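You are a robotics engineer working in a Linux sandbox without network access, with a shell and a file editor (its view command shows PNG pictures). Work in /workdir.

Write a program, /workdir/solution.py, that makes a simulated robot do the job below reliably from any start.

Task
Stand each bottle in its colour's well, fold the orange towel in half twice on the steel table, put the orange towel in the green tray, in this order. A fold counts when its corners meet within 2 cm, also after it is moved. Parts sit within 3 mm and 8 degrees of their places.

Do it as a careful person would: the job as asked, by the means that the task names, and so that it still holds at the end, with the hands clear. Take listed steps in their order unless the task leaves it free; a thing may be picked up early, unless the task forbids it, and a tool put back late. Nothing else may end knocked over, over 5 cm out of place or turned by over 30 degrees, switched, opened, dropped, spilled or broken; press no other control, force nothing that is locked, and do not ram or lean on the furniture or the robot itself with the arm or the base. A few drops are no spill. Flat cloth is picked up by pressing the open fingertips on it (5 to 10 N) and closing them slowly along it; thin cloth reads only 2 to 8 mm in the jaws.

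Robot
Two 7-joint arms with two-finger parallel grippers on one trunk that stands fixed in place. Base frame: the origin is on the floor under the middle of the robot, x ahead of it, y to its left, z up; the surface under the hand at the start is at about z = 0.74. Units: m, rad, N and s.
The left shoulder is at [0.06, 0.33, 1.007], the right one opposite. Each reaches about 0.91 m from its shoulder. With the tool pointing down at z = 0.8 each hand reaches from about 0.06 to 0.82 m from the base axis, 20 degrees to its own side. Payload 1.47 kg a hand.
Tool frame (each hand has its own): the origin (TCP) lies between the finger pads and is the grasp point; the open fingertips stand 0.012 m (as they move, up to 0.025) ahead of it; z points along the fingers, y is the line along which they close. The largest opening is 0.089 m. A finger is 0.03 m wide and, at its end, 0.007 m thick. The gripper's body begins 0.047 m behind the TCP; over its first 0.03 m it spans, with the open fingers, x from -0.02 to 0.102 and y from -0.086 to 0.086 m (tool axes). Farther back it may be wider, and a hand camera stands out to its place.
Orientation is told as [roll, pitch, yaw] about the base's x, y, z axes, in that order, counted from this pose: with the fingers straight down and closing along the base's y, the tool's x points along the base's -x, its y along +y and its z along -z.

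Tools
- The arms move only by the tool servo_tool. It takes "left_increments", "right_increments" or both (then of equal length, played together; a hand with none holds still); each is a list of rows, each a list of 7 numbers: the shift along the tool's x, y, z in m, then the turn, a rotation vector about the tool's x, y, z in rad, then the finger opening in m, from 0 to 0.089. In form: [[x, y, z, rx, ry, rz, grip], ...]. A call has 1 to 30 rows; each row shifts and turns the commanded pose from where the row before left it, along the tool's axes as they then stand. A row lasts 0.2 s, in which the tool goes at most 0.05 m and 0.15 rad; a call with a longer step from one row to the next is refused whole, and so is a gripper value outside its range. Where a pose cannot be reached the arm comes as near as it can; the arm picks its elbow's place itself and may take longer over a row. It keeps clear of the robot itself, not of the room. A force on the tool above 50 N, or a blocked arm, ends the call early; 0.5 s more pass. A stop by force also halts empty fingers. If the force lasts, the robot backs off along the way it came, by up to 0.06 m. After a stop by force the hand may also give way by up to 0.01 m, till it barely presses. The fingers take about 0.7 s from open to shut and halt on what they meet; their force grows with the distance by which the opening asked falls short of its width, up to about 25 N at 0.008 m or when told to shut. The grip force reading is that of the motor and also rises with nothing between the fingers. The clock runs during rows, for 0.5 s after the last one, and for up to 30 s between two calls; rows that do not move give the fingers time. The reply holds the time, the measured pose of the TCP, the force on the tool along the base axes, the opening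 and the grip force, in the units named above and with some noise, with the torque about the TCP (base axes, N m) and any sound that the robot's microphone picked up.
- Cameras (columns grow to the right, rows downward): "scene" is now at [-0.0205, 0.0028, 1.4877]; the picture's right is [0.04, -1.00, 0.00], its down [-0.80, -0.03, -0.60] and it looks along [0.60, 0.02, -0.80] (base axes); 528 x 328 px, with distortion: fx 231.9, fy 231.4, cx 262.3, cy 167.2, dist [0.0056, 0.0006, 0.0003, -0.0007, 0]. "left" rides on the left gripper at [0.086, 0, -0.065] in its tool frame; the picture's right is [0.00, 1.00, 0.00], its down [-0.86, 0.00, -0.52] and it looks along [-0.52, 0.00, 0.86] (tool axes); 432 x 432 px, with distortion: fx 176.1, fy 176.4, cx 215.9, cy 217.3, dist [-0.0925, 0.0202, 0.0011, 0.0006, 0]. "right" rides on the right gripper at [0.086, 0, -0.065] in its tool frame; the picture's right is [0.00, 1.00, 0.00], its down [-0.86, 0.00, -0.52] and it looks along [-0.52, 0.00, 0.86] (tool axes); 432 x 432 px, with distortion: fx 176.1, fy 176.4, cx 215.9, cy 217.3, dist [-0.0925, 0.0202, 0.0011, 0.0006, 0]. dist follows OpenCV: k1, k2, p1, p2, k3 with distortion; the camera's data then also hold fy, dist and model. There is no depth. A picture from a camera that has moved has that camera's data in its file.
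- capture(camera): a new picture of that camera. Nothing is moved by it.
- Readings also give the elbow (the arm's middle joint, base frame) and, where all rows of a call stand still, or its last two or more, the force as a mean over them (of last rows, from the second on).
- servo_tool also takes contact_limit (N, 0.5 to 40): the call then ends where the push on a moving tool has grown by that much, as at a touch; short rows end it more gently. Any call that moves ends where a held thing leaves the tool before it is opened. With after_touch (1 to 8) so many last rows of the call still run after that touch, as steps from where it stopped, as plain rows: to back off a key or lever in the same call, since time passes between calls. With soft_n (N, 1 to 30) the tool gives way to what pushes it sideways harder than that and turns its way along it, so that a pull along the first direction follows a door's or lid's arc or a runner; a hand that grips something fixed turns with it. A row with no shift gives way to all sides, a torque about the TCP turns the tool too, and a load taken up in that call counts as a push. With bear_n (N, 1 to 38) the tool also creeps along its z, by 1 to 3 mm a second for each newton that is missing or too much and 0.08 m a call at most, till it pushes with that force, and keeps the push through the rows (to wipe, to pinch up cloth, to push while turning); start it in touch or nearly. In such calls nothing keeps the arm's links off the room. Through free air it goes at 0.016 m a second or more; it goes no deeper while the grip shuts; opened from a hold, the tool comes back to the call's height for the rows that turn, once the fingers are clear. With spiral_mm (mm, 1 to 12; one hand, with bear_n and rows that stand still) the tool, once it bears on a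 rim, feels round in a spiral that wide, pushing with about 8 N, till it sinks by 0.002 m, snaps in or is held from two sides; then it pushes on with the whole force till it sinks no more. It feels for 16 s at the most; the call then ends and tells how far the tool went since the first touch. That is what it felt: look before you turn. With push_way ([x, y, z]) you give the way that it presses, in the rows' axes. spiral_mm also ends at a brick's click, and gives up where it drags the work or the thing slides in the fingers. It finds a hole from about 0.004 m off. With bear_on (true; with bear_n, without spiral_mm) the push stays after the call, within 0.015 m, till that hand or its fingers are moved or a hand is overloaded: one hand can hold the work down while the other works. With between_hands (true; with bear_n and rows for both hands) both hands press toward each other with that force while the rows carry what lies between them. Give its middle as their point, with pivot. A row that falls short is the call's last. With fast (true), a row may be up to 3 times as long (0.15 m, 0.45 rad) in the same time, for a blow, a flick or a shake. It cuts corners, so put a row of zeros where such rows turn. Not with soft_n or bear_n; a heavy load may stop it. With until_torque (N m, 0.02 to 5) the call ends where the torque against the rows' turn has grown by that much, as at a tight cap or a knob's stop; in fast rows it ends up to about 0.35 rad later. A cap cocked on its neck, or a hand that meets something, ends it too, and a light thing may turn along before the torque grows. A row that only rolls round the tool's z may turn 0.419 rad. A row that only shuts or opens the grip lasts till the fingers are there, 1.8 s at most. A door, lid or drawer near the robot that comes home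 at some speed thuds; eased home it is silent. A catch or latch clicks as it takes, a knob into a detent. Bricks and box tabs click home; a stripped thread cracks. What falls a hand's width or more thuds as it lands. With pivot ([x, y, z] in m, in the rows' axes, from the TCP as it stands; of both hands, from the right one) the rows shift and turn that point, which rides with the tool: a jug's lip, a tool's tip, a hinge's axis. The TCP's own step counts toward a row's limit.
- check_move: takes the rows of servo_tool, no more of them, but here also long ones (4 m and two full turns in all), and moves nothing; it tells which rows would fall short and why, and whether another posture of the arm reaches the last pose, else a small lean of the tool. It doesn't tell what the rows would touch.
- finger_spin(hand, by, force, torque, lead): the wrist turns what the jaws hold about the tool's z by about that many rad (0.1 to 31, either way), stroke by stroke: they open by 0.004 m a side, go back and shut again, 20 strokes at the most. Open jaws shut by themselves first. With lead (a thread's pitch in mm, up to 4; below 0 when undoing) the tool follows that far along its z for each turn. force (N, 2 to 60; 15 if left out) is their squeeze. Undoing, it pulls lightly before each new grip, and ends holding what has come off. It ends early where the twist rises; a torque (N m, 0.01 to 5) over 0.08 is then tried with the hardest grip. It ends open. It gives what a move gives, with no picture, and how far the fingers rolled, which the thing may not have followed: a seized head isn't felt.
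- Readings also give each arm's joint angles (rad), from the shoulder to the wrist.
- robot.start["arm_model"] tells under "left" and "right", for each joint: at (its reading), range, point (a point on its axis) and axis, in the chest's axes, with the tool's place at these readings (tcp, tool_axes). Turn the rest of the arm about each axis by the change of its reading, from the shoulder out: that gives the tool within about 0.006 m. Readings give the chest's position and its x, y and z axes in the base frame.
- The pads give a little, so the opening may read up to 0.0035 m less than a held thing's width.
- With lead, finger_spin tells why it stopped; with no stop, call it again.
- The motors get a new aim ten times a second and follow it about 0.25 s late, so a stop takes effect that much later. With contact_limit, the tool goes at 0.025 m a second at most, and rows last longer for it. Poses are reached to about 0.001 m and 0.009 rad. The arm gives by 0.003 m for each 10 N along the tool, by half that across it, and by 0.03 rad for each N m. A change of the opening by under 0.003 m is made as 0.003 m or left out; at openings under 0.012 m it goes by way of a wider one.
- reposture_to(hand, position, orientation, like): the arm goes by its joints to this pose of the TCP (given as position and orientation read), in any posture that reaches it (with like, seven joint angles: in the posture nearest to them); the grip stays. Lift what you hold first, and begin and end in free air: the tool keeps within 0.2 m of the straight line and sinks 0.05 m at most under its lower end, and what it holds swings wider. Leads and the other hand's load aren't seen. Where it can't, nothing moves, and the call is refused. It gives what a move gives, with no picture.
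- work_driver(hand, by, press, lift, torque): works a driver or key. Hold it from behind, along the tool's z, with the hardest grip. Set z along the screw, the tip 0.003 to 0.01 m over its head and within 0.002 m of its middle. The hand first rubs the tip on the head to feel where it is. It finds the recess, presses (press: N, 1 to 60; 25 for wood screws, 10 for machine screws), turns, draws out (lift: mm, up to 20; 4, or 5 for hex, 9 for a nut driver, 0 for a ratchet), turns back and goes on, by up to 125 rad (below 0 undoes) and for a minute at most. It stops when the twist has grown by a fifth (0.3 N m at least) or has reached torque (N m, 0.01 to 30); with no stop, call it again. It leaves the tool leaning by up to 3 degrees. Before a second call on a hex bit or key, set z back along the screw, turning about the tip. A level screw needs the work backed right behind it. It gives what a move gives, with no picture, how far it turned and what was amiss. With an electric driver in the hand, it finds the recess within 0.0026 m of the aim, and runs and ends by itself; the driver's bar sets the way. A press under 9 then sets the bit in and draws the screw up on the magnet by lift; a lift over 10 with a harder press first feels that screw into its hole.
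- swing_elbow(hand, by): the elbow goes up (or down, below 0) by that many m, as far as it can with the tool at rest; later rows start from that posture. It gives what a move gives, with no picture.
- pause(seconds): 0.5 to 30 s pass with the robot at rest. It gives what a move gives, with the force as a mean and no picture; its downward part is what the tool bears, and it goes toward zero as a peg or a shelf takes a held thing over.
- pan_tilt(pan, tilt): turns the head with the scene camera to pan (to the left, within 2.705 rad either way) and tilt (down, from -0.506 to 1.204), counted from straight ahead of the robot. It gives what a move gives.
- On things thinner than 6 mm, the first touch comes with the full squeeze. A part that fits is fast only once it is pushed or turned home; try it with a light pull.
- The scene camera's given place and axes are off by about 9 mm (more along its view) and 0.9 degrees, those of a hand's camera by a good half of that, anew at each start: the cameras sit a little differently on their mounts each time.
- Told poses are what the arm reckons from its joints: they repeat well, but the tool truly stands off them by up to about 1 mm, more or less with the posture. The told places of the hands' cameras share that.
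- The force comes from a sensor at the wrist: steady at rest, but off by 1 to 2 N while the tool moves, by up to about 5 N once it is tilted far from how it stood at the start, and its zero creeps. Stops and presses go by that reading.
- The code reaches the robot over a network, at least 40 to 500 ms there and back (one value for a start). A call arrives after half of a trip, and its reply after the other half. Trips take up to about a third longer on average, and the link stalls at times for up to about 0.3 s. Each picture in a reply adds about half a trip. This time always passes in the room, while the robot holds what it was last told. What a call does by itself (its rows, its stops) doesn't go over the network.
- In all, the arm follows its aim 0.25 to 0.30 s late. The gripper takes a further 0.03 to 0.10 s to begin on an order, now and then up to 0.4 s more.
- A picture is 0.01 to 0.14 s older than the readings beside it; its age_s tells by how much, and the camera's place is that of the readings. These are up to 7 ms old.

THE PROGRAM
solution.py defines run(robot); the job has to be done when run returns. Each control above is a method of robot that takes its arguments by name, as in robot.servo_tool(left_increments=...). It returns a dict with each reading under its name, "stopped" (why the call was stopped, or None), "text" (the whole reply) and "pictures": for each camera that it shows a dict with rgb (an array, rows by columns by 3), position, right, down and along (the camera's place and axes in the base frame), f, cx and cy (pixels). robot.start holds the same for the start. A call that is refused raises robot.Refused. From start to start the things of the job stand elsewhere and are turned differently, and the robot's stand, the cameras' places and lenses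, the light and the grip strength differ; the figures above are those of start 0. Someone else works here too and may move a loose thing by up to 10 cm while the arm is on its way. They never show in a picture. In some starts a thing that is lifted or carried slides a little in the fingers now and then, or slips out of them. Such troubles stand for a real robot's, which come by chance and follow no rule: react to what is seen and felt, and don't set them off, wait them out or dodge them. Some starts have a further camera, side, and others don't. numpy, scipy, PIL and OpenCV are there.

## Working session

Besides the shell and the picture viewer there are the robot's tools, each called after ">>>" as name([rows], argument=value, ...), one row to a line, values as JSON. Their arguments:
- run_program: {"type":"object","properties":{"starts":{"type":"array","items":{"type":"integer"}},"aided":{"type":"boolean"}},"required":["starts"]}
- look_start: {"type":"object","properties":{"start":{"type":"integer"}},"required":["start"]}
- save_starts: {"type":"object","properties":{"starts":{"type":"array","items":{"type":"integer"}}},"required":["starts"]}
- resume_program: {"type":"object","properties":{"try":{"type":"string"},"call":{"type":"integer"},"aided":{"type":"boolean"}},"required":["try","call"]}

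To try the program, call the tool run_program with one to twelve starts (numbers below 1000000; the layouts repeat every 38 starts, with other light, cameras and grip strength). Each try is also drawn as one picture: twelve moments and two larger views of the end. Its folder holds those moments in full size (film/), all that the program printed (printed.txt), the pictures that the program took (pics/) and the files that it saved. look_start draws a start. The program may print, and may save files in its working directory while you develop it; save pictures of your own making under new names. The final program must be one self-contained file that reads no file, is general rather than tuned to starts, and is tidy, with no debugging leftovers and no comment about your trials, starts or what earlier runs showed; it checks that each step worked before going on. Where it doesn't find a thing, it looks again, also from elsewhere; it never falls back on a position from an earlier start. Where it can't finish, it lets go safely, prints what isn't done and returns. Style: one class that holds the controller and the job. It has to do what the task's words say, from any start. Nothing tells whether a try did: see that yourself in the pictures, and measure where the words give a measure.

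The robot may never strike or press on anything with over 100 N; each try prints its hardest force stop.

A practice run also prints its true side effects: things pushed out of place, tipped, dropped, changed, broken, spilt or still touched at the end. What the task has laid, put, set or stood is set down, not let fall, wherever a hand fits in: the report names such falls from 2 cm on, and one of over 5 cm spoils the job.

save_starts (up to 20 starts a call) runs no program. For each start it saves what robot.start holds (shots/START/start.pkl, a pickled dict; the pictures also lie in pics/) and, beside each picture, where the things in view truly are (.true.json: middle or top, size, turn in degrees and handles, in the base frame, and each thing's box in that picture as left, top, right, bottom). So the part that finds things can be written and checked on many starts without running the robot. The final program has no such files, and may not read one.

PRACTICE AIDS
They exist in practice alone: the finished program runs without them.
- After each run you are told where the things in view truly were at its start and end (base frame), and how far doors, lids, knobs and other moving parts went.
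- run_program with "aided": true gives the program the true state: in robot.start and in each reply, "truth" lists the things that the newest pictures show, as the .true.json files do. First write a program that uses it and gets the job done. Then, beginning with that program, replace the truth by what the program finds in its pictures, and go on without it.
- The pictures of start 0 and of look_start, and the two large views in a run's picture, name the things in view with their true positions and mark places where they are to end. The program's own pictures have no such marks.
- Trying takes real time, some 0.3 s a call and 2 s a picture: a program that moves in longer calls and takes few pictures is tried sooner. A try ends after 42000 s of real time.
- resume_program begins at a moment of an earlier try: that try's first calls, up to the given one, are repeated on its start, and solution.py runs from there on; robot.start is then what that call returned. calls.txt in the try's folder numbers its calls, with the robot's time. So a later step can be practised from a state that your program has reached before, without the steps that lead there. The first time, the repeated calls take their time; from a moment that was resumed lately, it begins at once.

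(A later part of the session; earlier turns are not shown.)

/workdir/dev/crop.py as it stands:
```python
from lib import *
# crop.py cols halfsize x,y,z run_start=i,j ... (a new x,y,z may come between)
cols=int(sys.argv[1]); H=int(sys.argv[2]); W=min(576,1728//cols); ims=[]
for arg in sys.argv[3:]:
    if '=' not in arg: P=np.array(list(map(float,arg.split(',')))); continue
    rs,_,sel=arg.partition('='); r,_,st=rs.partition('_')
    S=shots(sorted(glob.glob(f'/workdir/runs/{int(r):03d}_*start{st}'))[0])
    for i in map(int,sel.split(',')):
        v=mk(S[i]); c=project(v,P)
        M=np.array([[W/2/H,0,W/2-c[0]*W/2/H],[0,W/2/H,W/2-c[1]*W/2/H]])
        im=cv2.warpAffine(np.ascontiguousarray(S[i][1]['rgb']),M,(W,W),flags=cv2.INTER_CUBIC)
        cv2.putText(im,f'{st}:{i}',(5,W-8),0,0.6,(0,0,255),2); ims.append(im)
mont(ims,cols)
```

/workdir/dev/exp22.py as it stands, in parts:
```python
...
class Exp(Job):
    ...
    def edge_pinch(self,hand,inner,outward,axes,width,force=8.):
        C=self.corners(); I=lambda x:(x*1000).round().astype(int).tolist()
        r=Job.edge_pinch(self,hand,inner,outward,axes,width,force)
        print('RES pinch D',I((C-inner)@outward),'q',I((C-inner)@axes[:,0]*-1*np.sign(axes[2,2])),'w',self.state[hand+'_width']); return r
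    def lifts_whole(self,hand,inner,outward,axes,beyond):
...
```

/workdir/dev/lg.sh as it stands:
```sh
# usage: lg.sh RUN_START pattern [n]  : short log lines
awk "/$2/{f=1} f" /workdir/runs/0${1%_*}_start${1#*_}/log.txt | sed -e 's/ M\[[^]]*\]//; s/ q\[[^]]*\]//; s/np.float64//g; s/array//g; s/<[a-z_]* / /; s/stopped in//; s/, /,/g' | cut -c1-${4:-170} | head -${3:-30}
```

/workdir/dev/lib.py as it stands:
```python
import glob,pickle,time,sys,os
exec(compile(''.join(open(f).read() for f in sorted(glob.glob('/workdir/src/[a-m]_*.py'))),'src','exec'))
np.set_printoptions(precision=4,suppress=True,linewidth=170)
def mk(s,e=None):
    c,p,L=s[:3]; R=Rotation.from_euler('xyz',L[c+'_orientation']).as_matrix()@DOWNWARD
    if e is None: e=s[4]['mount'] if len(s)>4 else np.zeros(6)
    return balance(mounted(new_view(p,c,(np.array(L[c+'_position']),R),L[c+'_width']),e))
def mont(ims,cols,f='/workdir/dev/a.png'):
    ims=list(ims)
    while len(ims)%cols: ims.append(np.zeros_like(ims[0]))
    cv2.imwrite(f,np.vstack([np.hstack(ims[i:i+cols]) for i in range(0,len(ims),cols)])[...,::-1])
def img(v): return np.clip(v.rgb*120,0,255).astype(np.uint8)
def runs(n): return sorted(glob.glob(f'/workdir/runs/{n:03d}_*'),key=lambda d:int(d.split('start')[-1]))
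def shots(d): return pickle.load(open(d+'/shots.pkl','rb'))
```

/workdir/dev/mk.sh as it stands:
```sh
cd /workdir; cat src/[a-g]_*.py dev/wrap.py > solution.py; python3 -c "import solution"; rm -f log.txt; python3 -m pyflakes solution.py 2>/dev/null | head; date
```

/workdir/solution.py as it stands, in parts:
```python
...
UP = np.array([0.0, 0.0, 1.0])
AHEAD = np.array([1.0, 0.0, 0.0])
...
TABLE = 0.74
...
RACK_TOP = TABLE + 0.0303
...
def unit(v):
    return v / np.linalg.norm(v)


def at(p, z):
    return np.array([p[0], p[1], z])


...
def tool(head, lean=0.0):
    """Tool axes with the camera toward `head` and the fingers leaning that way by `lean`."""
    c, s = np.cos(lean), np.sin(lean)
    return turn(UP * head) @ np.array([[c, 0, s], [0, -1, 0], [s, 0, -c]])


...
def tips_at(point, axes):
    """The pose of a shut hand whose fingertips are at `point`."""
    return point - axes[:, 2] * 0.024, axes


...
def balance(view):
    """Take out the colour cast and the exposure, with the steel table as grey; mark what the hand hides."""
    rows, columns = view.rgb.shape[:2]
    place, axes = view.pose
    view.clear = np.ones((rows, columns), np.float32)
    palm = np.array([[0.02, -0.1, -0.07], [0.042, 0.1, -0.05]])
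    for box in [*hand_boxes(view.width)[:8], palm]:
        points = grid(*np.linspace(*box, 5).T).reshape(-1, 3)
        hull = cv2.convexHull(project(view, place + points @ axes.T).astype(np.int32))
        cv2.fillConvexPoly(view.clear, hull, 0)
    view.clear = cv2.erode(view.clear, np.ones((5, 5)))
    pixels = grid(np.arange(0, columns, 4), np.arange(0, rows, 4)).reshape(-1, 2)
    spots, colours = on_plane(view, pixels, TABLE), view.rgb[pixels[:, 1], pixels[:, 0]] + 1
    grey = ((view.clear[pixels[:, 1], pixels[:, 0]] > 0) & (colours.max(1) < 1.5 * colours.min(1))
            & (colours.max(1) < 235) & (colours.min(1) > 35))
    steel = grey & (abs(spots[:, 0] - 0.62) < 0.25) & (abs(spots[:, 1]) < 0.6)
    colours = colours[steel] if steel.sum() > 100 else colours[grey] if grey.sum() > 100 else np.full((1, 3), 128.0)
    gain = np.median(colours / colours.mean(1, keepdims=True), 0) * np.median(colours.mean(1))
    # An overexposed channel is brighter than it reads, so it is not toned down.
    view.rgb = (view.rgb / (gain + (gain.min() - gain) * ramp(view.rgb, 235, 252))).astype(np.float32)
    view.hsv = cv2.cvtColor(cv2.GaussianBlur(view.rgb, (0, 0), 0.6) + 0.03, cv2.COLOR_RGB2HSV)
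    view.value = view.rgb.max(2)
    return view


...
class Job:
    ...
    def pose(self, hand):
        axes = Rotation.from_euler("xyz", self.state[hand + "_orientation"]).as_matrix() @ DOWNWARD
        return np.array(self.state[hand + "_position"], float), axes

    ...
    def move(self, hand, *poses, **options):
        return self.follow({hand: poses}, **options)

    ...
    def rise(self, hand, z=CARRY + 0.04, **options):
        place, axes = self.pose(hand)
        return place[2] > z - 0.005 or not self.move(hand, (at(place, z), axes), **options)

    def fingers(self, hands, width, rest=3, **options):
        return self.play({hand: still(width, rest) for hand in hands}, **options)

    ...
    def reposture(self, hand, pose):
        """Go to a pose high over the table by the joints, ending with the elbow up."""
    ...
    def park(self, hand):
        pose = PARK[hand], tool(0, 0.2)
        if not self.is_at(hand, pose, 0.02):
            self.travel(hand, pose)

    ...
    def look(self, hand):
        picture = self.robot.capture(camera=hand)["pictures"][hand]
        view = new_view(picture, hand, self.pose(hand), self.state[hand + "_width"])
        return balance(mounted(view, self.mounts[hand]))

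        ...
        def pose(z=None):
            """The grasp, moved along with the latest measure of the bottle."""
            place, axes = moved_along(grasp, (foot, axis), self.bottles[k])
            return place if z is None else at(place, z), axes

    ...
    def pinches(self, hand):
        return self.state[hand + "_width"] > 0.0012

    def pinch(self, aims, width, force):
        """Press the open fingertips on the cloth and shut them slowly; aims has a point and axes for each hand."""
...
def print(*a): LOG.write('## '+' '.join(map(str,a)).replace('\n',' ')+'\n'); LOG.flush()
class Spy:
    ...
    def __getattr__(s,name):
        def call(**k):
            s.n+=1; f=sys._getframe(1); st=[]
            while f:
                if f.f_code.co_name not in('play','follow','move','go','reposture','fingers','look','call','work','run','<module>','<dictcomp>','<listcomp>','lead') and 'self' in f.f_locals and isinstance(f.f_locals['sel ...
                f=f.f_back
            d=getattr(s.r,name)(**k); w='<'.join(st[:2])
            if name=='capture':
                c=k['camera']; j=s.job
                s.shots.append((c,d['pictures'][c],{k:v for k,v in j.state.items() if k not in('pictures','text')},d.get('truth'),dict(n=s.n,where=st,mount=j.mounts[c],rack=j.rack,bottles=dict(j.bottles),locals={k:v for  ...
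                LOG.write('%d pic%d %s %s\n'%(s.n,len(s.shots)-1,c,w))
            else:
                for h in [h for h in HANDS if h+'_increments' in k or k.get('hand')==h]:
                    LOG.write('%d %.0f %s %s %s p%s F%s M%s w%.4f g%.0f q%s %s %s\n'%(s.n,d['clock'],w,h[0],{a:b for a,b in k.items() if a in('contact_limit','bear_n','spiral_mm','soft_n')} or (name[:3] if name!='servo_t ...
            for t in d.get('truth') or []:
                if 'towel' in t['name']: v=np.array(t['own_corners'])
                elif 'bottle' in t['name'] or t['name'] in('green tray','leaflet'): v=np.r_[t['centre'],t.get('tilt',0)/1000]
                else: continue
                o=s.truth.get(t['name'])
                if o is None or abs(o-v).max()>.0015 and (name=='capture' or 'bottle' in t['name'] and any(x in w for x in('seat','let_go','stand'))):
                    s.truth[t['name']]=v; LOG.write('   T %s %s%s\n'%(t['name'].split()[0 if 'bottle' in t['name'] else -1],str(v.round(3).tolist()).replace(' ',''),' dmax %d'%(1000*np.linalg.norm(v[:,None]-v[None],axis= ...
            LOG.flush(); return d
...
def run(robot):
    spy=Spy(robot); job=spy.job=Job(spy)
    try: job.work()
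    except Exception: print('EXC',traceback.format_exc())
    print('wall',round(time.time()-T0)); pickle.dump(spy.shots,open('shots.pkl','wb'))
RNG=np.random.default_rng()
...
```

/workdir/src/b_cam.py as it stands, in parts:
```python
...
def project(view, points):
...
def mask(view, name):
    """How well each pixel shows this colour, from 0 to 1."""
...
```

View /workdir/dev/a.png

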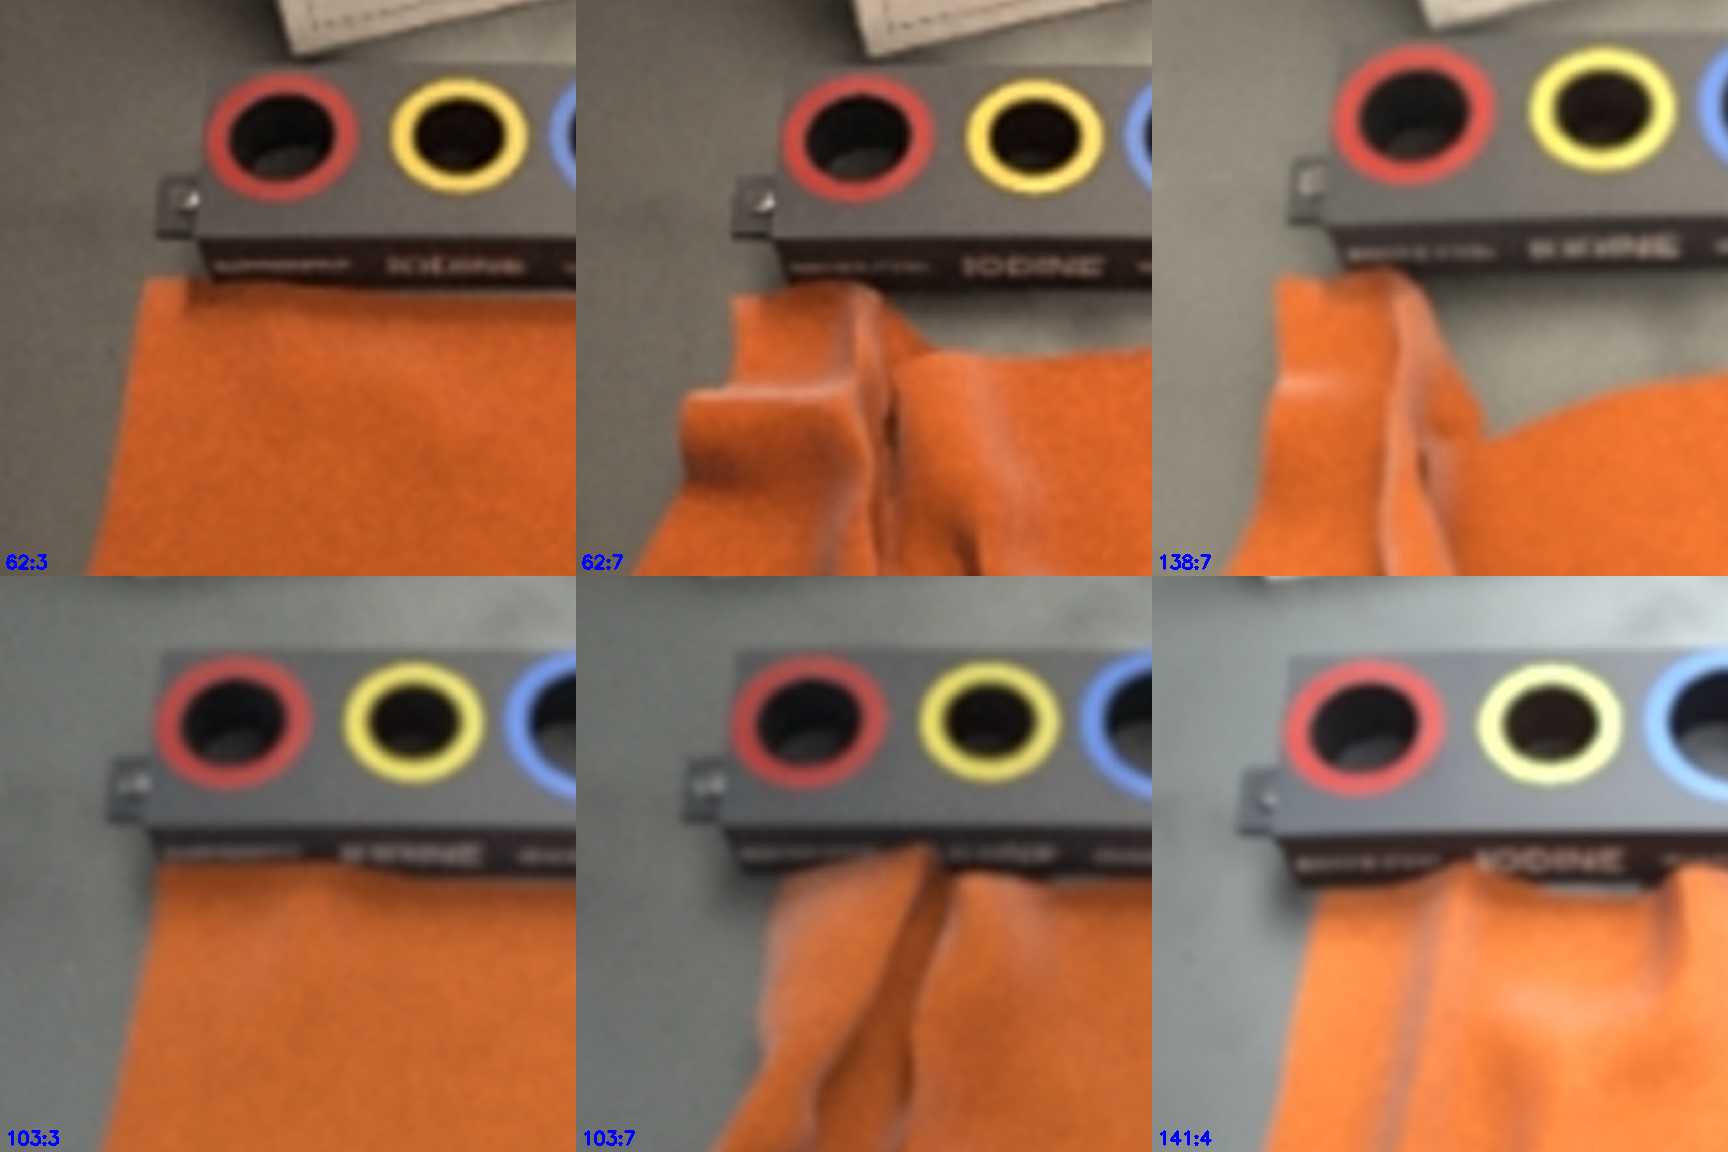

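```bash
cd /workdir; cat > dev/exp25.py <<'E'
RNG=np.random.default_rng()
class Exp(Job):
    def peek(self,tag):
        self.reposture('left',(at(self.S+[-.17,-.02,0],.86),tool(0,.95)))
        view=self.look('left')
        C=np.array([t for t in self.robot.shots[-1][3] if 'towel' in t['name']][0]['own_corners'])-self.R
        print('RES',tag,'pic',len(self.robot.shots)-1,(C*1000).round().astype(int).tolist())
    def tip(self):
        p,a=self.pose('left'); return p+a[:,2]*.02
    def tug(self,way,axes,top=40):
        # go round the snag at a slack distance, then pull along the way
        way=unit(np.array(way,float)); L=self.L-.012
        p=self.S+way*L; p[0]=min(p[0],self.R[0]-.056+(.012 if p[2]>.785 else 0)); p[2]=max(p[2],TABLE+.007)
        self.move('left',tips_at(p,axes),speed=.01,rest=2); F=[]
        for i in range(22):
            p=p+way*.004
            if self.move('left',tips_at(p,axes),speed=.004,rest=2): F.append(self.state['stopped'][:50]); break
            f=np.array(self.state['left_ft_force'])-self.F0; F.append(int(round(-f@way)))
            if np.linalg.norm(f)>top or not self.pinches('left'): break
        print('RES  tug',way.round(1),F,'f',f.round(0),'w',self.state['left_width'],'g',self.state['left_gripper_force'],'dist %.3f'%np.linalg.norm(self.tip()-self.S))
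        return self.pinches('left') and np.linalg.norm(f)>3
    def work(self):
        tb=[t for t in self.state['truth'] if t['name']=='steel table'][0]['top']; self.R=R=np.array(tb); self.rack=np.r_[R[:2],RACK_TOP,0]
        self.S=S=R+[-.036,.14 if R[1]<-.02 else .182,.008]; self.park('right'); self.peek('start')
        axes=tool(0); self.L=.05; point=at(S-AHEAD*self.L,TABLE)
        self.move('left',(at(point,.86),axes),rest=3); self.F0=np.array(self.state['left_ft_force'])
        print('RES pinch',self.pinch({'left':(point,axes)},.047,8),self.state['left_width'])
        self.move('left',(self.pose('left')[0]+UP*.006,axes),speed=.004)
        ways=[(-1,0,.1),(-.1,0,1),(-.25,-1,.15),(-.7,0,.7)]
        first=int(RNG.integers(4))
        for i in range(4):
            if not self.tug(ways[(first+i)%4],axes): break
        self.move('left',tips_at(at(point,TABLE+.012),axes),speed=.01)
        self.fingers(['left'],.047); self.rise('left'); self.peek('end')
def run(robot):
    spy=Spy(robot); job=spy.job=Exp(spy)
    try: job.work()
    except Exception: print('EXC',traceback.format_exc())
    print('wall',round(time.time()-T0)); pickle.dump(spy.shots,open('shots.pkl','wb'))
E
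sh dev/mk.sh; cat dev/exp25.py >> solution.py; python3 -c "import solution"; rm -f log.txt
```

```text
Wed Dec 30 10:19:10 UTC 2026
```

>>> run_program(starts=[24,62,100,27,65,103], aided=true)

```text
start 24: the program ran to its end; ended at 59 s after 26 calls; force stops 0; side effects: none; picture: runs/025_start24/film.png
truly, at the start (base frame, m): red care bottle middle [0.743, 0.35, 0.784], turned 139.0 degrees; yellow care bottle middle [0.469, 0.305, 0.779], turned -21.0 degrees; blue care bottle middle [0.479, 0.417, 0.774], turned 2.0 degrees; green care bottle middle [0.562, 0.404, 0.787], turned -63.0 degrees; white care bottle middle [0.586, 0.26, 0.777], turned 17.0 degrees; purple care bottle middle [0.429, 0.36, 0.782], turned 44.0 degrees; pink care bottle middle [0.605, 0.487, 0.772], turned 114.0 degrees; orange towel middle [0.556, 0.016, 0.741], its own corners [[0.398, -0.191, 0.741], [0.677, -0.205, 0.741], [0.707, 0.213, 0.741], [0.429, 0.23, 0.741]], 100% lying open; steel table top [0.74, 0.0, 0.74], turned -90.0 degrees; tray top [0.612, -0.422, 0.744], turned -90.0 degrees; green tray middle [0.612, -0.422, 0.755], turned -90.0 degrees
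truly, at the end (base frame, m): red care bottle middle [0.743, 0.35, 0.784], turned 139.0 degrees; yellow care bottle middle [0.469, 0.305, 0.779], turned -21.0 degrees; blue care bottle middle [0.479, 0.417, 0.774], turned 2.0 degrees; green care bottle middle [0.562, 0.404, 0.787], turned -63.0 degrees; white care bottle middle [0.586, 0.26, 0.777], turned 17.0 degrees; purple care bottle middle [0.429, 0.36, 0.782], turned 44.0 degrees; pink care bottle middle [0.605, 0.487, 0.772], turned 114.0 degrees; orange towel middle [0.573, 0.057, 0.743], its own corners [[0.412, -0.143, 0.741], [0.693, -0.154, 0.741], [0.714, 0.202, 0.745], [0.496, 0.269, 0.741]], 89% lying open; steel table top [0.74, 0.0, 0.74], turned -90.0 degrees; tray top [0.612, -0.422, 0.744], turned -90.0 degrees; green tray middle [0.612, -0.422, 0.755], turned -90.0 degrees; leaflet middle [0.946, -0.007, 0.873], turned -74.0 degrees

start 62: the program ran to its end; ended at 66 s after 36 calls; force stops 0; side effects: none; picture: runs/025_start62/film.png
truly, at the start (base frame, m): red care bottle middle [0.743, 0.35, 0.784], turned 139.0 degrees; yellow care bottle middle [0.469, 0.305, 0.779], turned -21.0 degrees; blue care bottle middle [0.479, 0.417, 0.774], turned 2.0 degrees; green care bottle middle [0.562, 0.404, 0.787], turned -63.0 degrees; white care bottle middle [0.586, 0.26, 0.777], turned 17.0 degrees; purple care bottle middle [0.429, 0.36, 0.782], turned 44.0 degrees; pink care bottle middle [0.605, 0.487, 0.772], turned 114.0 degrees; orange towel middle [0.556, 0.016, 0.741], its own corners [[0.398, -0.191, 0.741], [0.677, -0.205, 0.741], [0.707, 0.213, 0.741], [0.429, 0.23, 0.741]], 100% lying open; steel table top [0.74, 0.0, 0.74], turned -90.0 degrees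; tray top [0.612, -0.422, 0.744], turned -90.0 degrees
truly, at the end (base frame, m): red care bottle middle [0.743, 0.35, 0.784], turned 139.0 degrees; yellow care bottle middle [0.469, 0.305, 0.779], turned -21.0 degrees; blue care bottle middle [0.479, 0.417, 0.774], turned 2.0 degrees; green care bottle middle [0.562, 0.404, 0.787], turned -63.0 degrees; white care bottle middle [0.586, 0.26, 0.777], turned 17.0 degrees; purple care bottle middle [0.429, 0.36, 0.782], turned 44.0 degrees; pink care bottle middle [0.605, 0.487, 0.772], turned 114.0 degrees; orange towel middle [0.567, 0.058, 0.744], its own corners [[0.419, -0.152, 0.741], [0.699, -0.143, 0.741], [0.685, 0.24, 0.741], [0.51, 0.25, 0.741]], 86% lying open; steel table top [0.74, 0.0, 0.74], turned -90.0 degrees; tray top [0.612, -0.422, 0.744], turned -90.0 degrees; green tray middle [0.612, -0.422, 0.755], turned -90.0 degrees; leaflet middle [0.946, -0.007, 0.873], turned -74.0 degrees

start 100: the program ran to its end; ended at 69 s after 36 calls; force stops 0; side effects: none; picture: runs/025_start100/film.png
truly, at the start (base frame, m): red care bottle middle [0.743, 0.35, 0.784], turned 139.0 degrees; yellow care bottle middle [0.469, 0.305, 0.779], turned -21.0 degrees; blue care bottle middle [0.479, 0.417, 0.774], turned 2.0 degrees; green care bottle middle [0.562, 0.404, 0.787], turned -63.0 degrees; white care bottle middle [0.586, 0.26, 0.777], turned 17.0 degrees; purple care bottle middle [0.429, 0.36, 0.782], turned 44.0 degrees; pink care bottle middle [0.605, 0.487, 0.772], turned 114.0 degrees; orange towel middle [0.556, 0.016, 0.741], its own corners [[0.398, -0.191, 0.741], [0.677, -0.205, 0.741], [0.707, 0.213, 0.741], [0.429, 0.23, 0.741]], 100% lying open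; steel table top [0.74, 0.0, 0.74], turned -90.0 degrees; tray top [0.612, -0.422, 0.744], turned -90.0 degrees; green tray middle [0.612, -0.422, 0.755], turned -90.0 degrees
truly, at the end (base frame, m): red care bottle middle [0.743, 0.35, 0.784], turned 139.0 degrees; yellow care bottle middle [0.469, 0.305, 0.779], turned -21.0 degrees; blue care bottle middle [0.479, 0.417, 0.774], turned 2.0 degrees; green care bottle middle [0.562, 0.404, 0.787], turned -63.0 degrees; white care bottle middle [0.586, 0.26, 0.777], turned 17.0 degrees; purple care bottle middle [0.429, 0.36, 0.782], turned 44.0 degrees; pink care bottle middle [0.605, 0.487, 0.772], turned 114.0 degrees; orange towel middle [0.562, 0.035, 0.742], its own corners [[0.409, -0.174, 0.741], [0.689, -0.176, 0.741], [0.685, 0.221, 0.75], [0.45, 0.247, 0.741]], 97% lying open; steel table top [0.74, 0.0, 0.74], turned -90.0 degrees; tray top [0.612, -0.422, 0.744], turned -90.0 degrees; green tray middle [0.612, -0.422, 0.755], turned -90.0 degrees; leaflet middle [0.946, -0.007, 0.873], turned -74.0 degrees

start 27: the program ran to its end; ended at 102 s after 61 calls; force stops 0; side effects: none; picture: runs/025_start27/film.png
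truly, at the start (base frame, m): red care bottle middle [0.703, 0.218, 0.784], turned -55.0 degrees; yellow care bottle middle [0.451, 0.405, 0.779], turned 15.0 degrees; blue care bottle middle [0.438, 0.275, 0.774], turned 81.0 degrees; green care bottle middle [0.491, 0.297, 0.787], turned -90.0 degrees; white care bottle middle [0.513, 0.364, 0.777], turned 171.0 degrees; purple care bottle middle [0.583, 0.441, 0.782], turned 49.0 degrees; pink care bottle middle [0.452, 0.211, 0.772], turned 20.0 degrees; orange towel middle [0.556, -0.052, 0.741], its own corners [[0.398, -0.258, 0.741], [0.678, -0.273, 0.741], [0.702, 0.14, 0.75], [0.429, 0.163, 0.741]], 100% lying open; steel table top [0.74, -0.05, 0.74], turned -90.0 degrees; tray top [0.629, -0.445, 0.744], turned -113.0 degrees; green tray middle [0.629, -0.445, 0.755], turned -113.0 degrees
truly, at the end (base frame, m): red care bottle middle [0.703, 0.218, 0.784], turned -55.0 degrees; yellow care bottle middle [0.451, 0.405, 0.779], turned 15.0 degrees; blue care bottle middle [0.438, 0.275, 0.774], turned 81.0 degrees; green care bottle middle [0.491, 0.297, 0.787], turned -90.0 degrees; white care bottle middle [0.513, 0.364, 0.777], turned 171.0 degrees; purple care bottle middle [0.583, 0.441, 0.782], turned 49.0 degrees; pink care bottle middle [0.452, 0.211, 0.772], turned 20.0 degrees; orange towel middle [0.582, -0.016, 0.745], its own corners [[0.416, -0.199, 0.741], [0.695, -0.226, 0.741], [0.659, 0.147, 0.749], [0.532, 0.199, 0.741]], 83% lying open; steel table top [0.74, -0.05, 0.74], turned -90.0 degrees; tray top [0.629, -0.445, 0.744], turned -113.0 degrees; leaflet middle [0.955, -0.031, 0.873], turned -80.0 degrees; green tray middle [0.629, -0.445, 0.755], turned -113.0 degrees

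start 65: the program ran to its end; ended at 140 s after 85 calls; force stops 1, the hardest at 111 N; side effects: none; picture: runs/025_start65/film.png
truly, at the start (base frame, m): red care bottle middle [0.702, 0.218, 0.784], turned -55.0 degrees; yellow care bottle middle [0.451, 0.406, 0.779], turned 15.0 degrees; blue care bottle middle [0.438, 0.275, 0.774], turned 81.0 degrees; green care bottle middle [0.491, 0.297, 0.787], turned -90.0 degrees; white care bottle middle [0.513, 0.365, 0.777], turned 171.0 degrees; purple care bottle middle [0.583, 0.441, 0.782], turned 49.0 degrees; pink care bottle middle [0.452, 0.211, 0.772], turned 20.0 degrees; orange towel middle [0.556, -0.051, 0.741], its own corners [[0.398, -0.258, 0.741], [0.678, -0.273, 0.741], [0.702, 0.14, 0.75], [0.429, 0.163, 0.741]], 100% lying open; steel table top [0.74, -0.05, 0.74], turned -90.0 degrees; tray top [0.63, -0.445, 0.744], turned -113.0 degrees
truly, at the end (base frame, m): red care bottle middle [0.702, 0.218, 0.784], turned -55.0 degrees; yellow care bottle middle [0.451, 0.406, 0.779], turned 15.0 degrees; blue care bottle middle [0.438, 0.275, 0.774], turned 81.0 degrees; green care bottle middle [0.491, 0.297, 0.787], turned -90.0 degrees; white care bottle middle [0.513, 0.365, 0.777], turned 171.0 degrees; purple care bottle middle [0.583, 0.441, 0.782], turned 49.0 degrees; pink care bottle middle [0.452, 0.211, 0.772], turned 20.0 degrees; orange towel middle [0.61, -0.012, 0.748], its own corners [[0.411, -0.146, 0.741], [0.675, -0.241, 0.741], [0.702, 0.11, 0.753], [0.64, 0.19, 0.741]], 71% lying open; steel table top [0.74, -0.05, 0.74], turned -90.0 degrees; tray top [0.63, -0.445, 0.744], turned -113.0 degrees; leaflet middle [0.955, -0.03, 0.873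], turned -80.0 degrees; green tray middle [0.63, -0.445, 0.755], turned -113.0 degrees

start 103: the program ran to its end; ended at 123 s after 66 calls; force stops 0; side effects: none; picture: runs/025_start103/film.png
truly, at the start (base frame, m): red care bottle middle [0.703, 0.218, 0.784], turned -55.0 degrees; yellow care bottle middle [0.451, 0.405, 0.779], turned 15.0 degrees; blue care bottle middle [0.438, 0.275, 0.774], turned 81.0 degrees; green care bottle middle [0.491, 0.297, 0.787], turned -90.0 degrees; white care bottle middle [0.513, 0.364, 0.777], turned 171.0 degrees; purple care bottle middle [0.583, 0.441, 0.782], turned 49.0 degrees; pink care bottle middle [0.452, 0.211, 0.772], turned 20.0 degrees; orange towel middle [0.556, -0.052, 0.741], its own corners [[0.398, -0.258, 0.741], [0.678, -0.273, 0.741], [0.702, 0.14, 0.75], [0.429, 0.163, 0.741]], 100% lying open; steel table top [0.74, -0.05, 0.74], turned -90.0 degrees; tray top [0.629, -0.445, 0.744], turned -113.0 degrees; green tray middle [0.629, -0.445, 0.755], turned -113.0 degrees
truly, at the end (base frame, m): red care bottle middle [0.703, 0.218, 0.784], turned -55.0 degrees; yellow care bottle middle [0.451, 0.405, 0.779], turned 15.0 degrees; blue care bottle middle [0.438, 0.275, 0.774], turned 81.0 degrees; green care bottle middle [0.491, 0.297, 0.787], turned -90.0 degrees; white care bottle middle [0.513, 0.364, 0.777], turned 171.0 degrees; pink care bottle middle [0.452, 0.211, 0.772], turned 20.0 degrees; orange towel middle [0.58, -0.017, 0.744], its own corners [[0.41, -0.201, 0.741], [0.689, -0.232, 0.741], [0.617, 0.108, 0.741], [0.534, 0.199, 0.741]], 83% lying open; steel table top [0.74, -0.05, 0.74], turned -90.0 degrees; tray top [0.629, -0.445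, 0.744], turned -113.0 degrees; leaflet middle [0.955, -0.031, 0.873], turned -80.0 degrees; green tray middle [0.629, -0.445, 0.755], turned -113.0 degrees
```

```bash
cd /workdir; for s in 24 62 100 27 65 103; do echo "== $s"; grep -E "RES|EXC" runs/025_start$s/log.txt | sed 's/## RES//; s/, /,/g' | cut -c1-230; done
```

```text
== 24
 start pic 0 [[-342,-191,1],[-63,-205,1],[-33,213,1],[-311,230,1]]
 pinch True 0.0027
  tug [-0.7  0.   0.7] [1,2,2,3,3,6,10,9,9,9,9,'stopped in row 3 (left hand): the held thing left '] f [ 8.  0. -6.] w 0.0004 g 0.1 dist 0.092
 end pic 1 [[-328,-143,1],[-47,-154,1],[-26,202,5],[-244,269,1]]
== 62
 start pic 0 [[-342,-191,1],[-63,-205,1],[-33,213,1],[-311,230,1]]
 pinch True 0.0045
  tug [-0.7  0.   0.7] [5,2,5,9,14,18,25,29,37,0,0,0,0,0,0,0,0,0,0,0,0,0] f [ 0.  0. -0.] w 0.0019 g 24.9 dist 0.130
 end pic 1 [[-321,-152,1],[-41,-143,1],[-55,240,1],[-230,250,1]]
== 100
 start pic 0 [[-342,-191,1],[-63,-205,1],[-33,213,1],[-311,230,1]]
 pinch True 0.0048
  tug [-1.   0.   0.1] [0,1,2,4,8,14,24,31,0,0,0,0,0,0,0,0,1,0,0,0,0,0] f [ 0. -0.  0.] w 0.0023 g 27.7 dist 0.126
 end pic 1 [[-331,-174,1],[-51,-176,1],[-55,221,10],[-290,247,1]]
== 27
 start pic 0 [[-342,-208,1],[-62,-223,1],[-38,190,10],[-311,213,1]]
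 pinch True 0.002
  tug [-0.1  0.   1. ] [12,12,13,15,18,16,19,23,25,25,'stopped in row 6 (left hand): the arm was blocked;'] f [  8.  -6. -24.] w 0.002 g 28.2 dist 0.071
  tug [-0.2 -1.   0.1] [0,0,1,0,1,2,4,8,15,22,29,'stopped in row 5 (left hand): the arm was blocked;'] f [14. 27.  1.] w 0.002 g 28.0 dist 0.073
  tug [-0.7  0.   0.7] [0,0,0,1,1,4,13,20,29,0,0,1,0,0,0,0,0,0,0,0,0,0] f [ 0.  0. -0.] w 0.002 g 27.9 dist 0.130
 end pic 1 [[-324,-149,1],[-45,-176,1],[-81,197,9],[-208,249,1]]
== 65
 start pic 0 [[-342,-208,1],[-62,-223,1],[-38,190,10],[-311,213,1]]
 pinch True 0.0023
  tug [-1.   0.   0.1] [0,0,2,5,5,5,5,5,5,5,5,5,5,6,5,6,5,5,5,5,8,15] f [14. -2. -2.] w 0.002 g 27.6 dist 0.123
  tug [-0.1  0.   1. ] [0,0,0,0,0,0,0,0,0,1,0,1,2,4,3,4,4,6,8,13,18,22] f [  3.  -3. -22.] w 0.002 g 26.9 dist 0.125
  tug [-0.2 -1.   0.1] [4,11] f [-15.  22.  41.] w 0.0016 g 26.5 dist 0.048
  tug [-0.7  0.   0.7] [0,0,0,0,0,0,0,0,0,0,0,0,0,0,0,0,1,2,3,6,10,19] f [ 13.  -3. -13.] w 0.002 g 27.2 dist 0.126
 end pic 1 [[-329,-96,1],[-65,-191,1],[-38,160,13],[-100,240,1]]
== 103
 start pic 0 [[-342,-208,1],[-62,-223,1],[-38,190,10],[-311,213,1]]
 pinch True 0.002
  tug [-0.1  0.   1. ] [6,5,8,13,18,17,22,24,25,25,'stopped in row 6 (left hand): the arm was blocked;'] f [  8.  -6. -24.] w 0.002 g 27.8 dist 0.070
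  tug [-0.2 -1.   0.1] [0,1,1,0,1,1,3,8,14,12,14,17,24,33,32,33,'stopped in row 4 (left hand): the arm was blocked;'] f [14. 30. -5.] w 0.0016 g 28.0 dist 0.099
  tug [-0.7  0.   0.7] [0,1,1,1,1,1,1,1,3,4,7,14,24,1,0,1,1,0,1,1,1,1] f [ 0. -0. -1.] w 0.0016 g 27.9 dist 0.129
 end pic 1 [[-330,-151,1],[-51,-182,1],[-123,158,1],[-206,249,1]]
```

```bash
cd /workdir; for s in 24 100 65; do sh dev/lg.sh 25_$s pinch 20 130; done; grep -n "force\|limit" runs/025_start65/log.txt | cut -c1-250 | head -3
```

```text
5 15 pinch l  p[0.6539,0.1818,0.7671] F[0.0,0.0,0.1] w0.0472 g0  
6 17 pinch l {'bear_n': 8} p[0.6559,0.1814,0.7644] F[-1.5,0.6,8.3] w0.0476 g1  
7 25 pinch l {'bear_n': 8} p[0.656,0.1816,0.766] F[-1.3,0.8,8.1] w0.0027 g6  
## RES pinch True 0.0027
8 26  l  p[0.6541,0.1818,0.7665] F[0.8,0.2,1.0] w0.0027 g6  
9 28 tug l  p[0.6766,0.1824,0.7985] F[0.0,0.0,-1.7] w0.0027 g6  
10 30 tug l  p[0.674,0.1824,0.8019] F[0.2,-0.1,-0.7] w0.0023 g6  
11 31 tug l  p[0.6721,0.1814,0.8043] F[0.9,-0.1,-1.6] w0.0023 g5  
12 33 tug l  p[0.6685,0.1823,0.807] F[1.3,-0.3,-1.9] w0.0023 g6  
13 35 tug l  p[0.6662,0.1815,0.8095] F[1.9,0.1,-2.4] w0.0023 g5  
14 37 tug l  p[0.6631,0.1818,0.8138] F[2.3,-0.3,-2.1] w0.0023 g5  
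15 38 tug l  p[0.6611,0.1822,0.8151] F[4.4,-0.3,-4.0] w0.0023 g6  
16 40 tug l  p[0.6579,0.1832,0.8172] F[7.6,-0.5,-6.3] w0.0023 g6  
17 42 tug l  p[0.6547,0.1817,0.8228] F[6.6,-0.1,-5.6] w0.0023 g6  
18 43 tug l  p[0.6517,0.1819,0.8235] F[7.1,0.0,-5.5] w0.0027 g6  
19 45 tug l  p[0.6493,0.1822,0.8279] F[7.4,0.0,-5.9] w0.0027 g6  
20 46 tug l  p[0.6458,0.1824,0.8295] F[7.5,0.0,-5.9] w0.0027 g6  
21 47 tug l  p[0.6409,0.1805,0.835] F[0.1,0.0,0.0] w0.0004 g0  row 3 (left hand): the held thing left the tool; the commanded pose
## RES  tug [-0.7  0.   0.7] [1,2,2,3,3,6,10,9,9,9,9,' row 3 (left hand): the held thing left '] f [ 8.  0. -6.] w 0.0004 g 0.1 di
22 50  l  p[0.654,0.1823,0.7761] F[-0.1,0.1,0.2] w0.0004 g0  
5 15 pinch l  p[0.6535,0.1818,0.7663] F[-0.1,-0.1,0.2] w0.0472 g0  
6 16 pinch l {'bear_n': 8} p[0.6557,0.1812,0.765] F[-1.2,0.0,8.3] w0.0476 g1  
7 24 pinch l {'bear_n': 8} p[0.6563,0.1815,0.7665] F[0.5,0.6,7.8] w0.0048 g3  
## RES pinch True 0.0048
8 26  l  p[0.6544,0.1818,0.7666] F[1.5,-0.5,2.5] w0.0023 g28  
9 27 tug l  p[0.6653,0.1823,0.7749] F[-0.2,-0.4,0.2] w0.0023 g28  
10 28 tug l  p[0.6628,0.1822,0.7764] F[0.1,-0.5,-0.3] w0.0023 g28  
11 30 tug l  p[0.6585,0.1817,0.7763] F[0.6,-0.2,-0.7] w0.0023 g28  
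12 31 tug l  p[0.6545,0.1824,0.7767] F[1.6,-0.5,-1.3] w0.0023 g28  
13 33 tug l  p[0.651,0.1821,0.7776] F[3.9,-0.6,-1.9] w0.0023 g28  
14 34 tug l  p[0.6477,0.1822,0.7774] F[7.4,-1.2,-3.0] w0.0023 g28  
15 36 tug l  p[0.6453,0.1822,0.7794] F[13.5,-1.7,-4.7] w0.0023 g28  
16 38 tug l  p[0.6429,0.1827,0.78] F[23.7,-2.8,-7.3] w0.0023 g28  
17 39 tug l  p[0.6387,0.1829,0.7815] F[30.1,-2.4,-7.4] w0.0023 g28  
18 41 tug l  p[0.6151,0.1798,0.7758] F[0.0,0.0,0.3] w0.0023 g28  
19 43 tug l  p[0.6264,0.1823,0.7792] F[-0.2,-0.2,-0.1] w0.0023 g28  
20 44 tug l  p[0.6229,0.1822,0.7802] F[0.2,-0.4,0.5] w0.0023 g28  
21 46 tug l  p[0.6178,0.1817,0.7808] F[0.3,-0.4,0.0] w0.0023 g28  
22 47 tug l  p[0.6151,0.1817,0.7806] F[0.2,-0.3,0.3] w0.0023 g28  
23 49 tug l  p[0.6104,0.1827,0.7822] F[0.3,0.0,0.1] w0.0023 g28  
5 14 pinch l  p[0.654,0.0899,0.7664] F[0.1,0.1,-0.2] w0.0472 g0  
6 15 pinch l {'bear_n': 8} p[0.6545,0.0892,0.7636] F[-1.4,0.9,8.2] w0.0475 g1  
7 23 pinch l {'bear_n': 8} p[0.6553,0.0901,0.7651] F[-0.6,1.2,8.0] w0.0023 g4  
## RES pinch True 0.0023
8 24  l  p[0.6539,0.0898,0.7653] F[0.9,-0.4,0.7] w0.0023 g3  
9 25 tug l  p[0.6655,0.0899,0.7758] F[-0.3,0.1,-0.1] w0.0023 g4  
10 26 tug l  p[0.6622,0.0902,0.7759] F[0.1,0.1,-0.1] w0.0023 g3  
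11 28 tug l  p[0.6589,0.0903,0.7769] F[0.3,-0.2,-0.1] w0.0023 g4  
12 29 tug l  p[0.654,0.0896,0.7765] F[2.0,-0.9,-0.6] w0.0023 g3  
13 30 tug l  p[0.6516,0.0893,0.7778] F[4.9,-2.2,-1.3] w0.0023 g4  
14 32 tug l  p[0.6465,0.09,0.7776] F[4.8,-1.9,-1.2] w0.0029 g4  
15 33 tug l  p[0.6419,0.0904,0.778] F[4.6,-1.5,-0.7] w0.0023 g3  
16 35 tug l  p[0.639,0.0899,0.7793] F[4.9,-1.5,-1.0] w0.0023 g4  
17 36 tug l  p[0.6344,0.0902,0.779] F[5.3,-1.5,-1.0] w0.0023 g4  
18 38 tug l  p[0.6305,0.0899,0.7791] F[5.3,-1.2,-0.7] w0.0023 g4  
19 39 tug l  p[0.6263,0.0899,0.7801] F[4.4,-0.9,-0.8] w0.0023 g4  
20 40 tug l  p[0.6216,0.0906,0.7796] F[4.9,-1.0,-0.7] w0.0023 g3  
21 41 tug l  p[0.6194,0.0899,0.7817] F[4.9,-0.9,-0.7] w0.0023 g3  
22 43 tug l  p[0.6145,0.0901,0.7805] F[5.1,-1.0,-0.6] w0.0023 g3  
23 44 tug l  p[0.6102,0.0902,0.7813] F[5.4,-0.9,-0.8] w0.0023 g3  
73:58 99 tug l  p[0.6696, 0.0664, 0.7677] F[-0.5, -0.1, 2.5] M[-0.03, -0.05, 0.01] w0.0016 g27 q[0.2, 0.9, 0.3, 1.2, -0.3, 1.0, 0.5] stopped in row 5 (left hand): the force on the tool passed its limit at 111 N (the reading 
```

```bash
cd /workdir/dev; python3 crop.py 3 170 0.62,0.16,0.745 25_100=1 25_62=1 0.62,0.10,0.745 25_27=1
```

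```text
(no output)
```

View /workdir/dev/a.png

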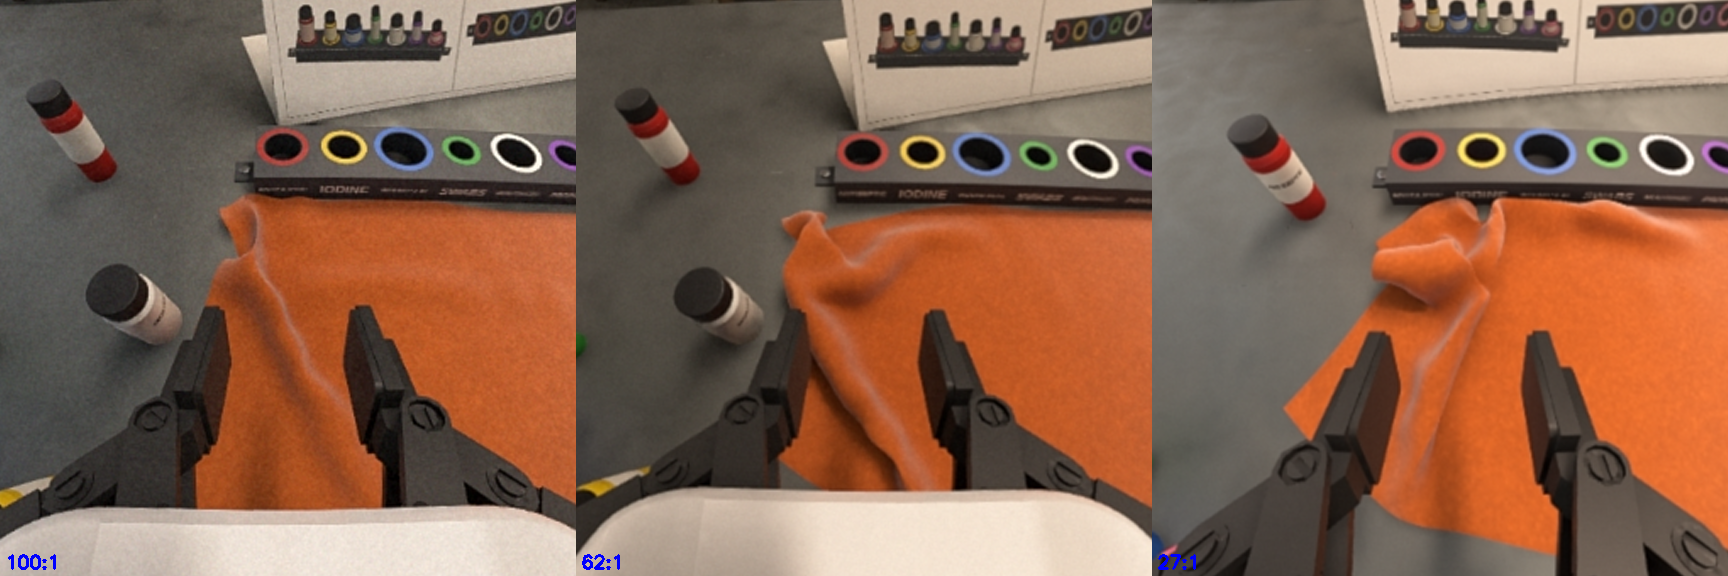

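```bash
cd /workdir; for d in runs/023_start*; do echo -n "$d: "; grep -E " (pinch<|edge_pinch<|first_fold<|lifts_whole<)" $d/log.txt | grep -v pic | awk '{for(i=1;i<=NF;i++) if($i ~ /^w0/) {w=substr($i,2)*1000; if (w<13) printf "%s%s:%.1f/%s ", substr($3,1,1),$4,w,$(i+1)}}'; echo; done | cut -c1-330
```

```text
runs/023_start1005: pl:2.9/g7 pr:2.9/g8 fl:2.9/g8 fr:2.9/g7 fl:2.9/g8 fr:2.9/g7 fl:2.9/g8 fr:2.9/g7 pl:7.2/g16 ll:6.8/g14 er:8.0/g12 lr:7.6/g11 
runs/023_start1006: pl:3.2/g3 pr:3.2/g3 fl:3.2/g4 fr:3.2/g2 fl:3.2/g3 fr:3.2/g3 fl:3.2/g3 fr:3.2/g3 pl:7.7/g13 ll:6.3/g11 er:10.1/g24 lr:8.0/g18 
runs/023_start1010: 
runs/023_start1011: 
runs/023_start1012: pl:4.4/g8 pr:2.7/g4 fl:0.0/g23 fr:2.7/g4 fl:0.0/g23 fr:0.0/g23 fl:0.0/g23 fr:0.0/g23 
runs/023_start1015: pl:4.0/g5 pr:3.2/g4 fl:0.0/g24 fr:3.2/g3 fl:0.0/g23 fr:2.7/g3 fl:0.0/g23 fr:2.7/g28 
runs/023_start1016: pl:3.2/g4 pr:2.8/g6 fl:3.2/g3 fr:2.8/g6 fl:3.2/g4 fr:2.8/g6 fl:3.2/g3 fr:2.8/g6 pr:7.6/g11 lr:7.2/g10 er:8.4/g12 lr:8.0/g10 
runs/023_start1018: pl:2.9/g7 pr:2.9/g4 fl:2.9/g7 fr:2.9/g4 fl:2.9/g6 fr:2.9/g4 fl:2.9/g7 fr:2.9/g4 pl:6.8/g16 ll:6.8/g16 er:8.8/g28 lr:7.2/g24 
runs/023_start1019: pl:4.0/g3 pr:4.0/g3 fl:2.3/g21 fr:2.3/g20 fl:2.3/g21 fr:2.3/g21 fl:2.3/g20 fr:2.3/g22 pl:7.6/g8 ll:7.6/g9 er:10.6/g19 lr:7.6/g13 
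runs/023_start1022: pl:3.1/g3 pr:2.7/g4 fl:2.4/g23 fr:2.7/g4 fl:2.4/g22 fr:2.7/g4 fl:2.4/g23 fr:2.7/g4 pr:8.2/g10 lr:7.5/g9 er:8.8/g20 lr:6.8/g16 
runs/023_start1023: 
runs/023_start851: pl:2.7/g5 pr:2.7/g7 fl:2.7/g5 fr:2.7/g6 fl:2.7/g5 fr:2.7/g6 fl:2.7/g5 fr:2.7/g7 pr:7.1/g11 lr:6.3/g10 er:10.1/g24 lr:7.6/g18 
```

```bash
cd /workdir/dev; cat lib.py | head -40; python3 - <<'E'
from lib import *
S=shots('/workdir/runs/024_start65'); ims=[]
for i in (2,3):
    v=mk(S[i]); ims+= [np.ascontiguousarray(S[i][1]['rgb']), np.repeat((mask(v,'towel')*255).astype(np.uint8)[...,None],3,2)]
    p=project(v,np.array([[.703,0.0,.755],[.703,0.03,.748],[.66,0,.741],[.703,.06,.75]])); print([v.hsv[int(b),int(a)].round(2) for a,b in p])
mont(ims,4)
E
```

```text
import glob,pickle,time,sys,os
exec(compile(''.join(open(f).read() for f in sorted(glob.glob('/workdir/src/[a-m]_*.py'))),'src','exec'))
np.set_printoptions(precision=4,suppress=True,linewidth=170)
def mk(s,e=None):
    c,p,L=s[:3]; R=Rotation.from_euler('xyz',L[c+'_orientation']).as_matrix()@DOWNWARD
    if e is None: e=s[4]['mount'] if len(s)>4 else np.zeros(6)
    return balance(mounted(new_view(p,c,(np.array(L[c+'_position']),R),L[c+'_width']),e))
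def mont(ims,cols,f='/workdir/dev/a.png'):
    ims=list(ims)
    while len(ims)%cols: ims.append(np.zeros_like(ims[0]))
    cv2.imwrite(f,np.vstack([np.hstack(ims[i:i+cols]) for i in range(0,len(ims),cols)])[...,::-1])
def img(v): return np.clip(v.rgb*120,0,255).astype(np.uint8)
def runs(n): return sorted(glob.glob(f'/workdir/runs/{n:03d}_*'),key=lambda d:int(d.split('start')[-1]))
def shots(d): return pickle.load(open(d+'/shots.pkl','rb'))
[array([11.11,  0.4 ,  0.6 ], dtype=float32), array([19.77,  0.65,  0.43], dtype=float32), array([21.1 ,  0.74,  2.22], dtype=float32), array([20.05,  0.77,  0.52], dtype=float32)]
[array([17.17,  0.59,  0.37], dtype=float32), array([15.99,  0.42,  1.  ], dtype=float32), array([21.63,  0.75,  2.4 ], dtype=float32), array([18.97,  0.81,  0.63], dtype=float32)]
```

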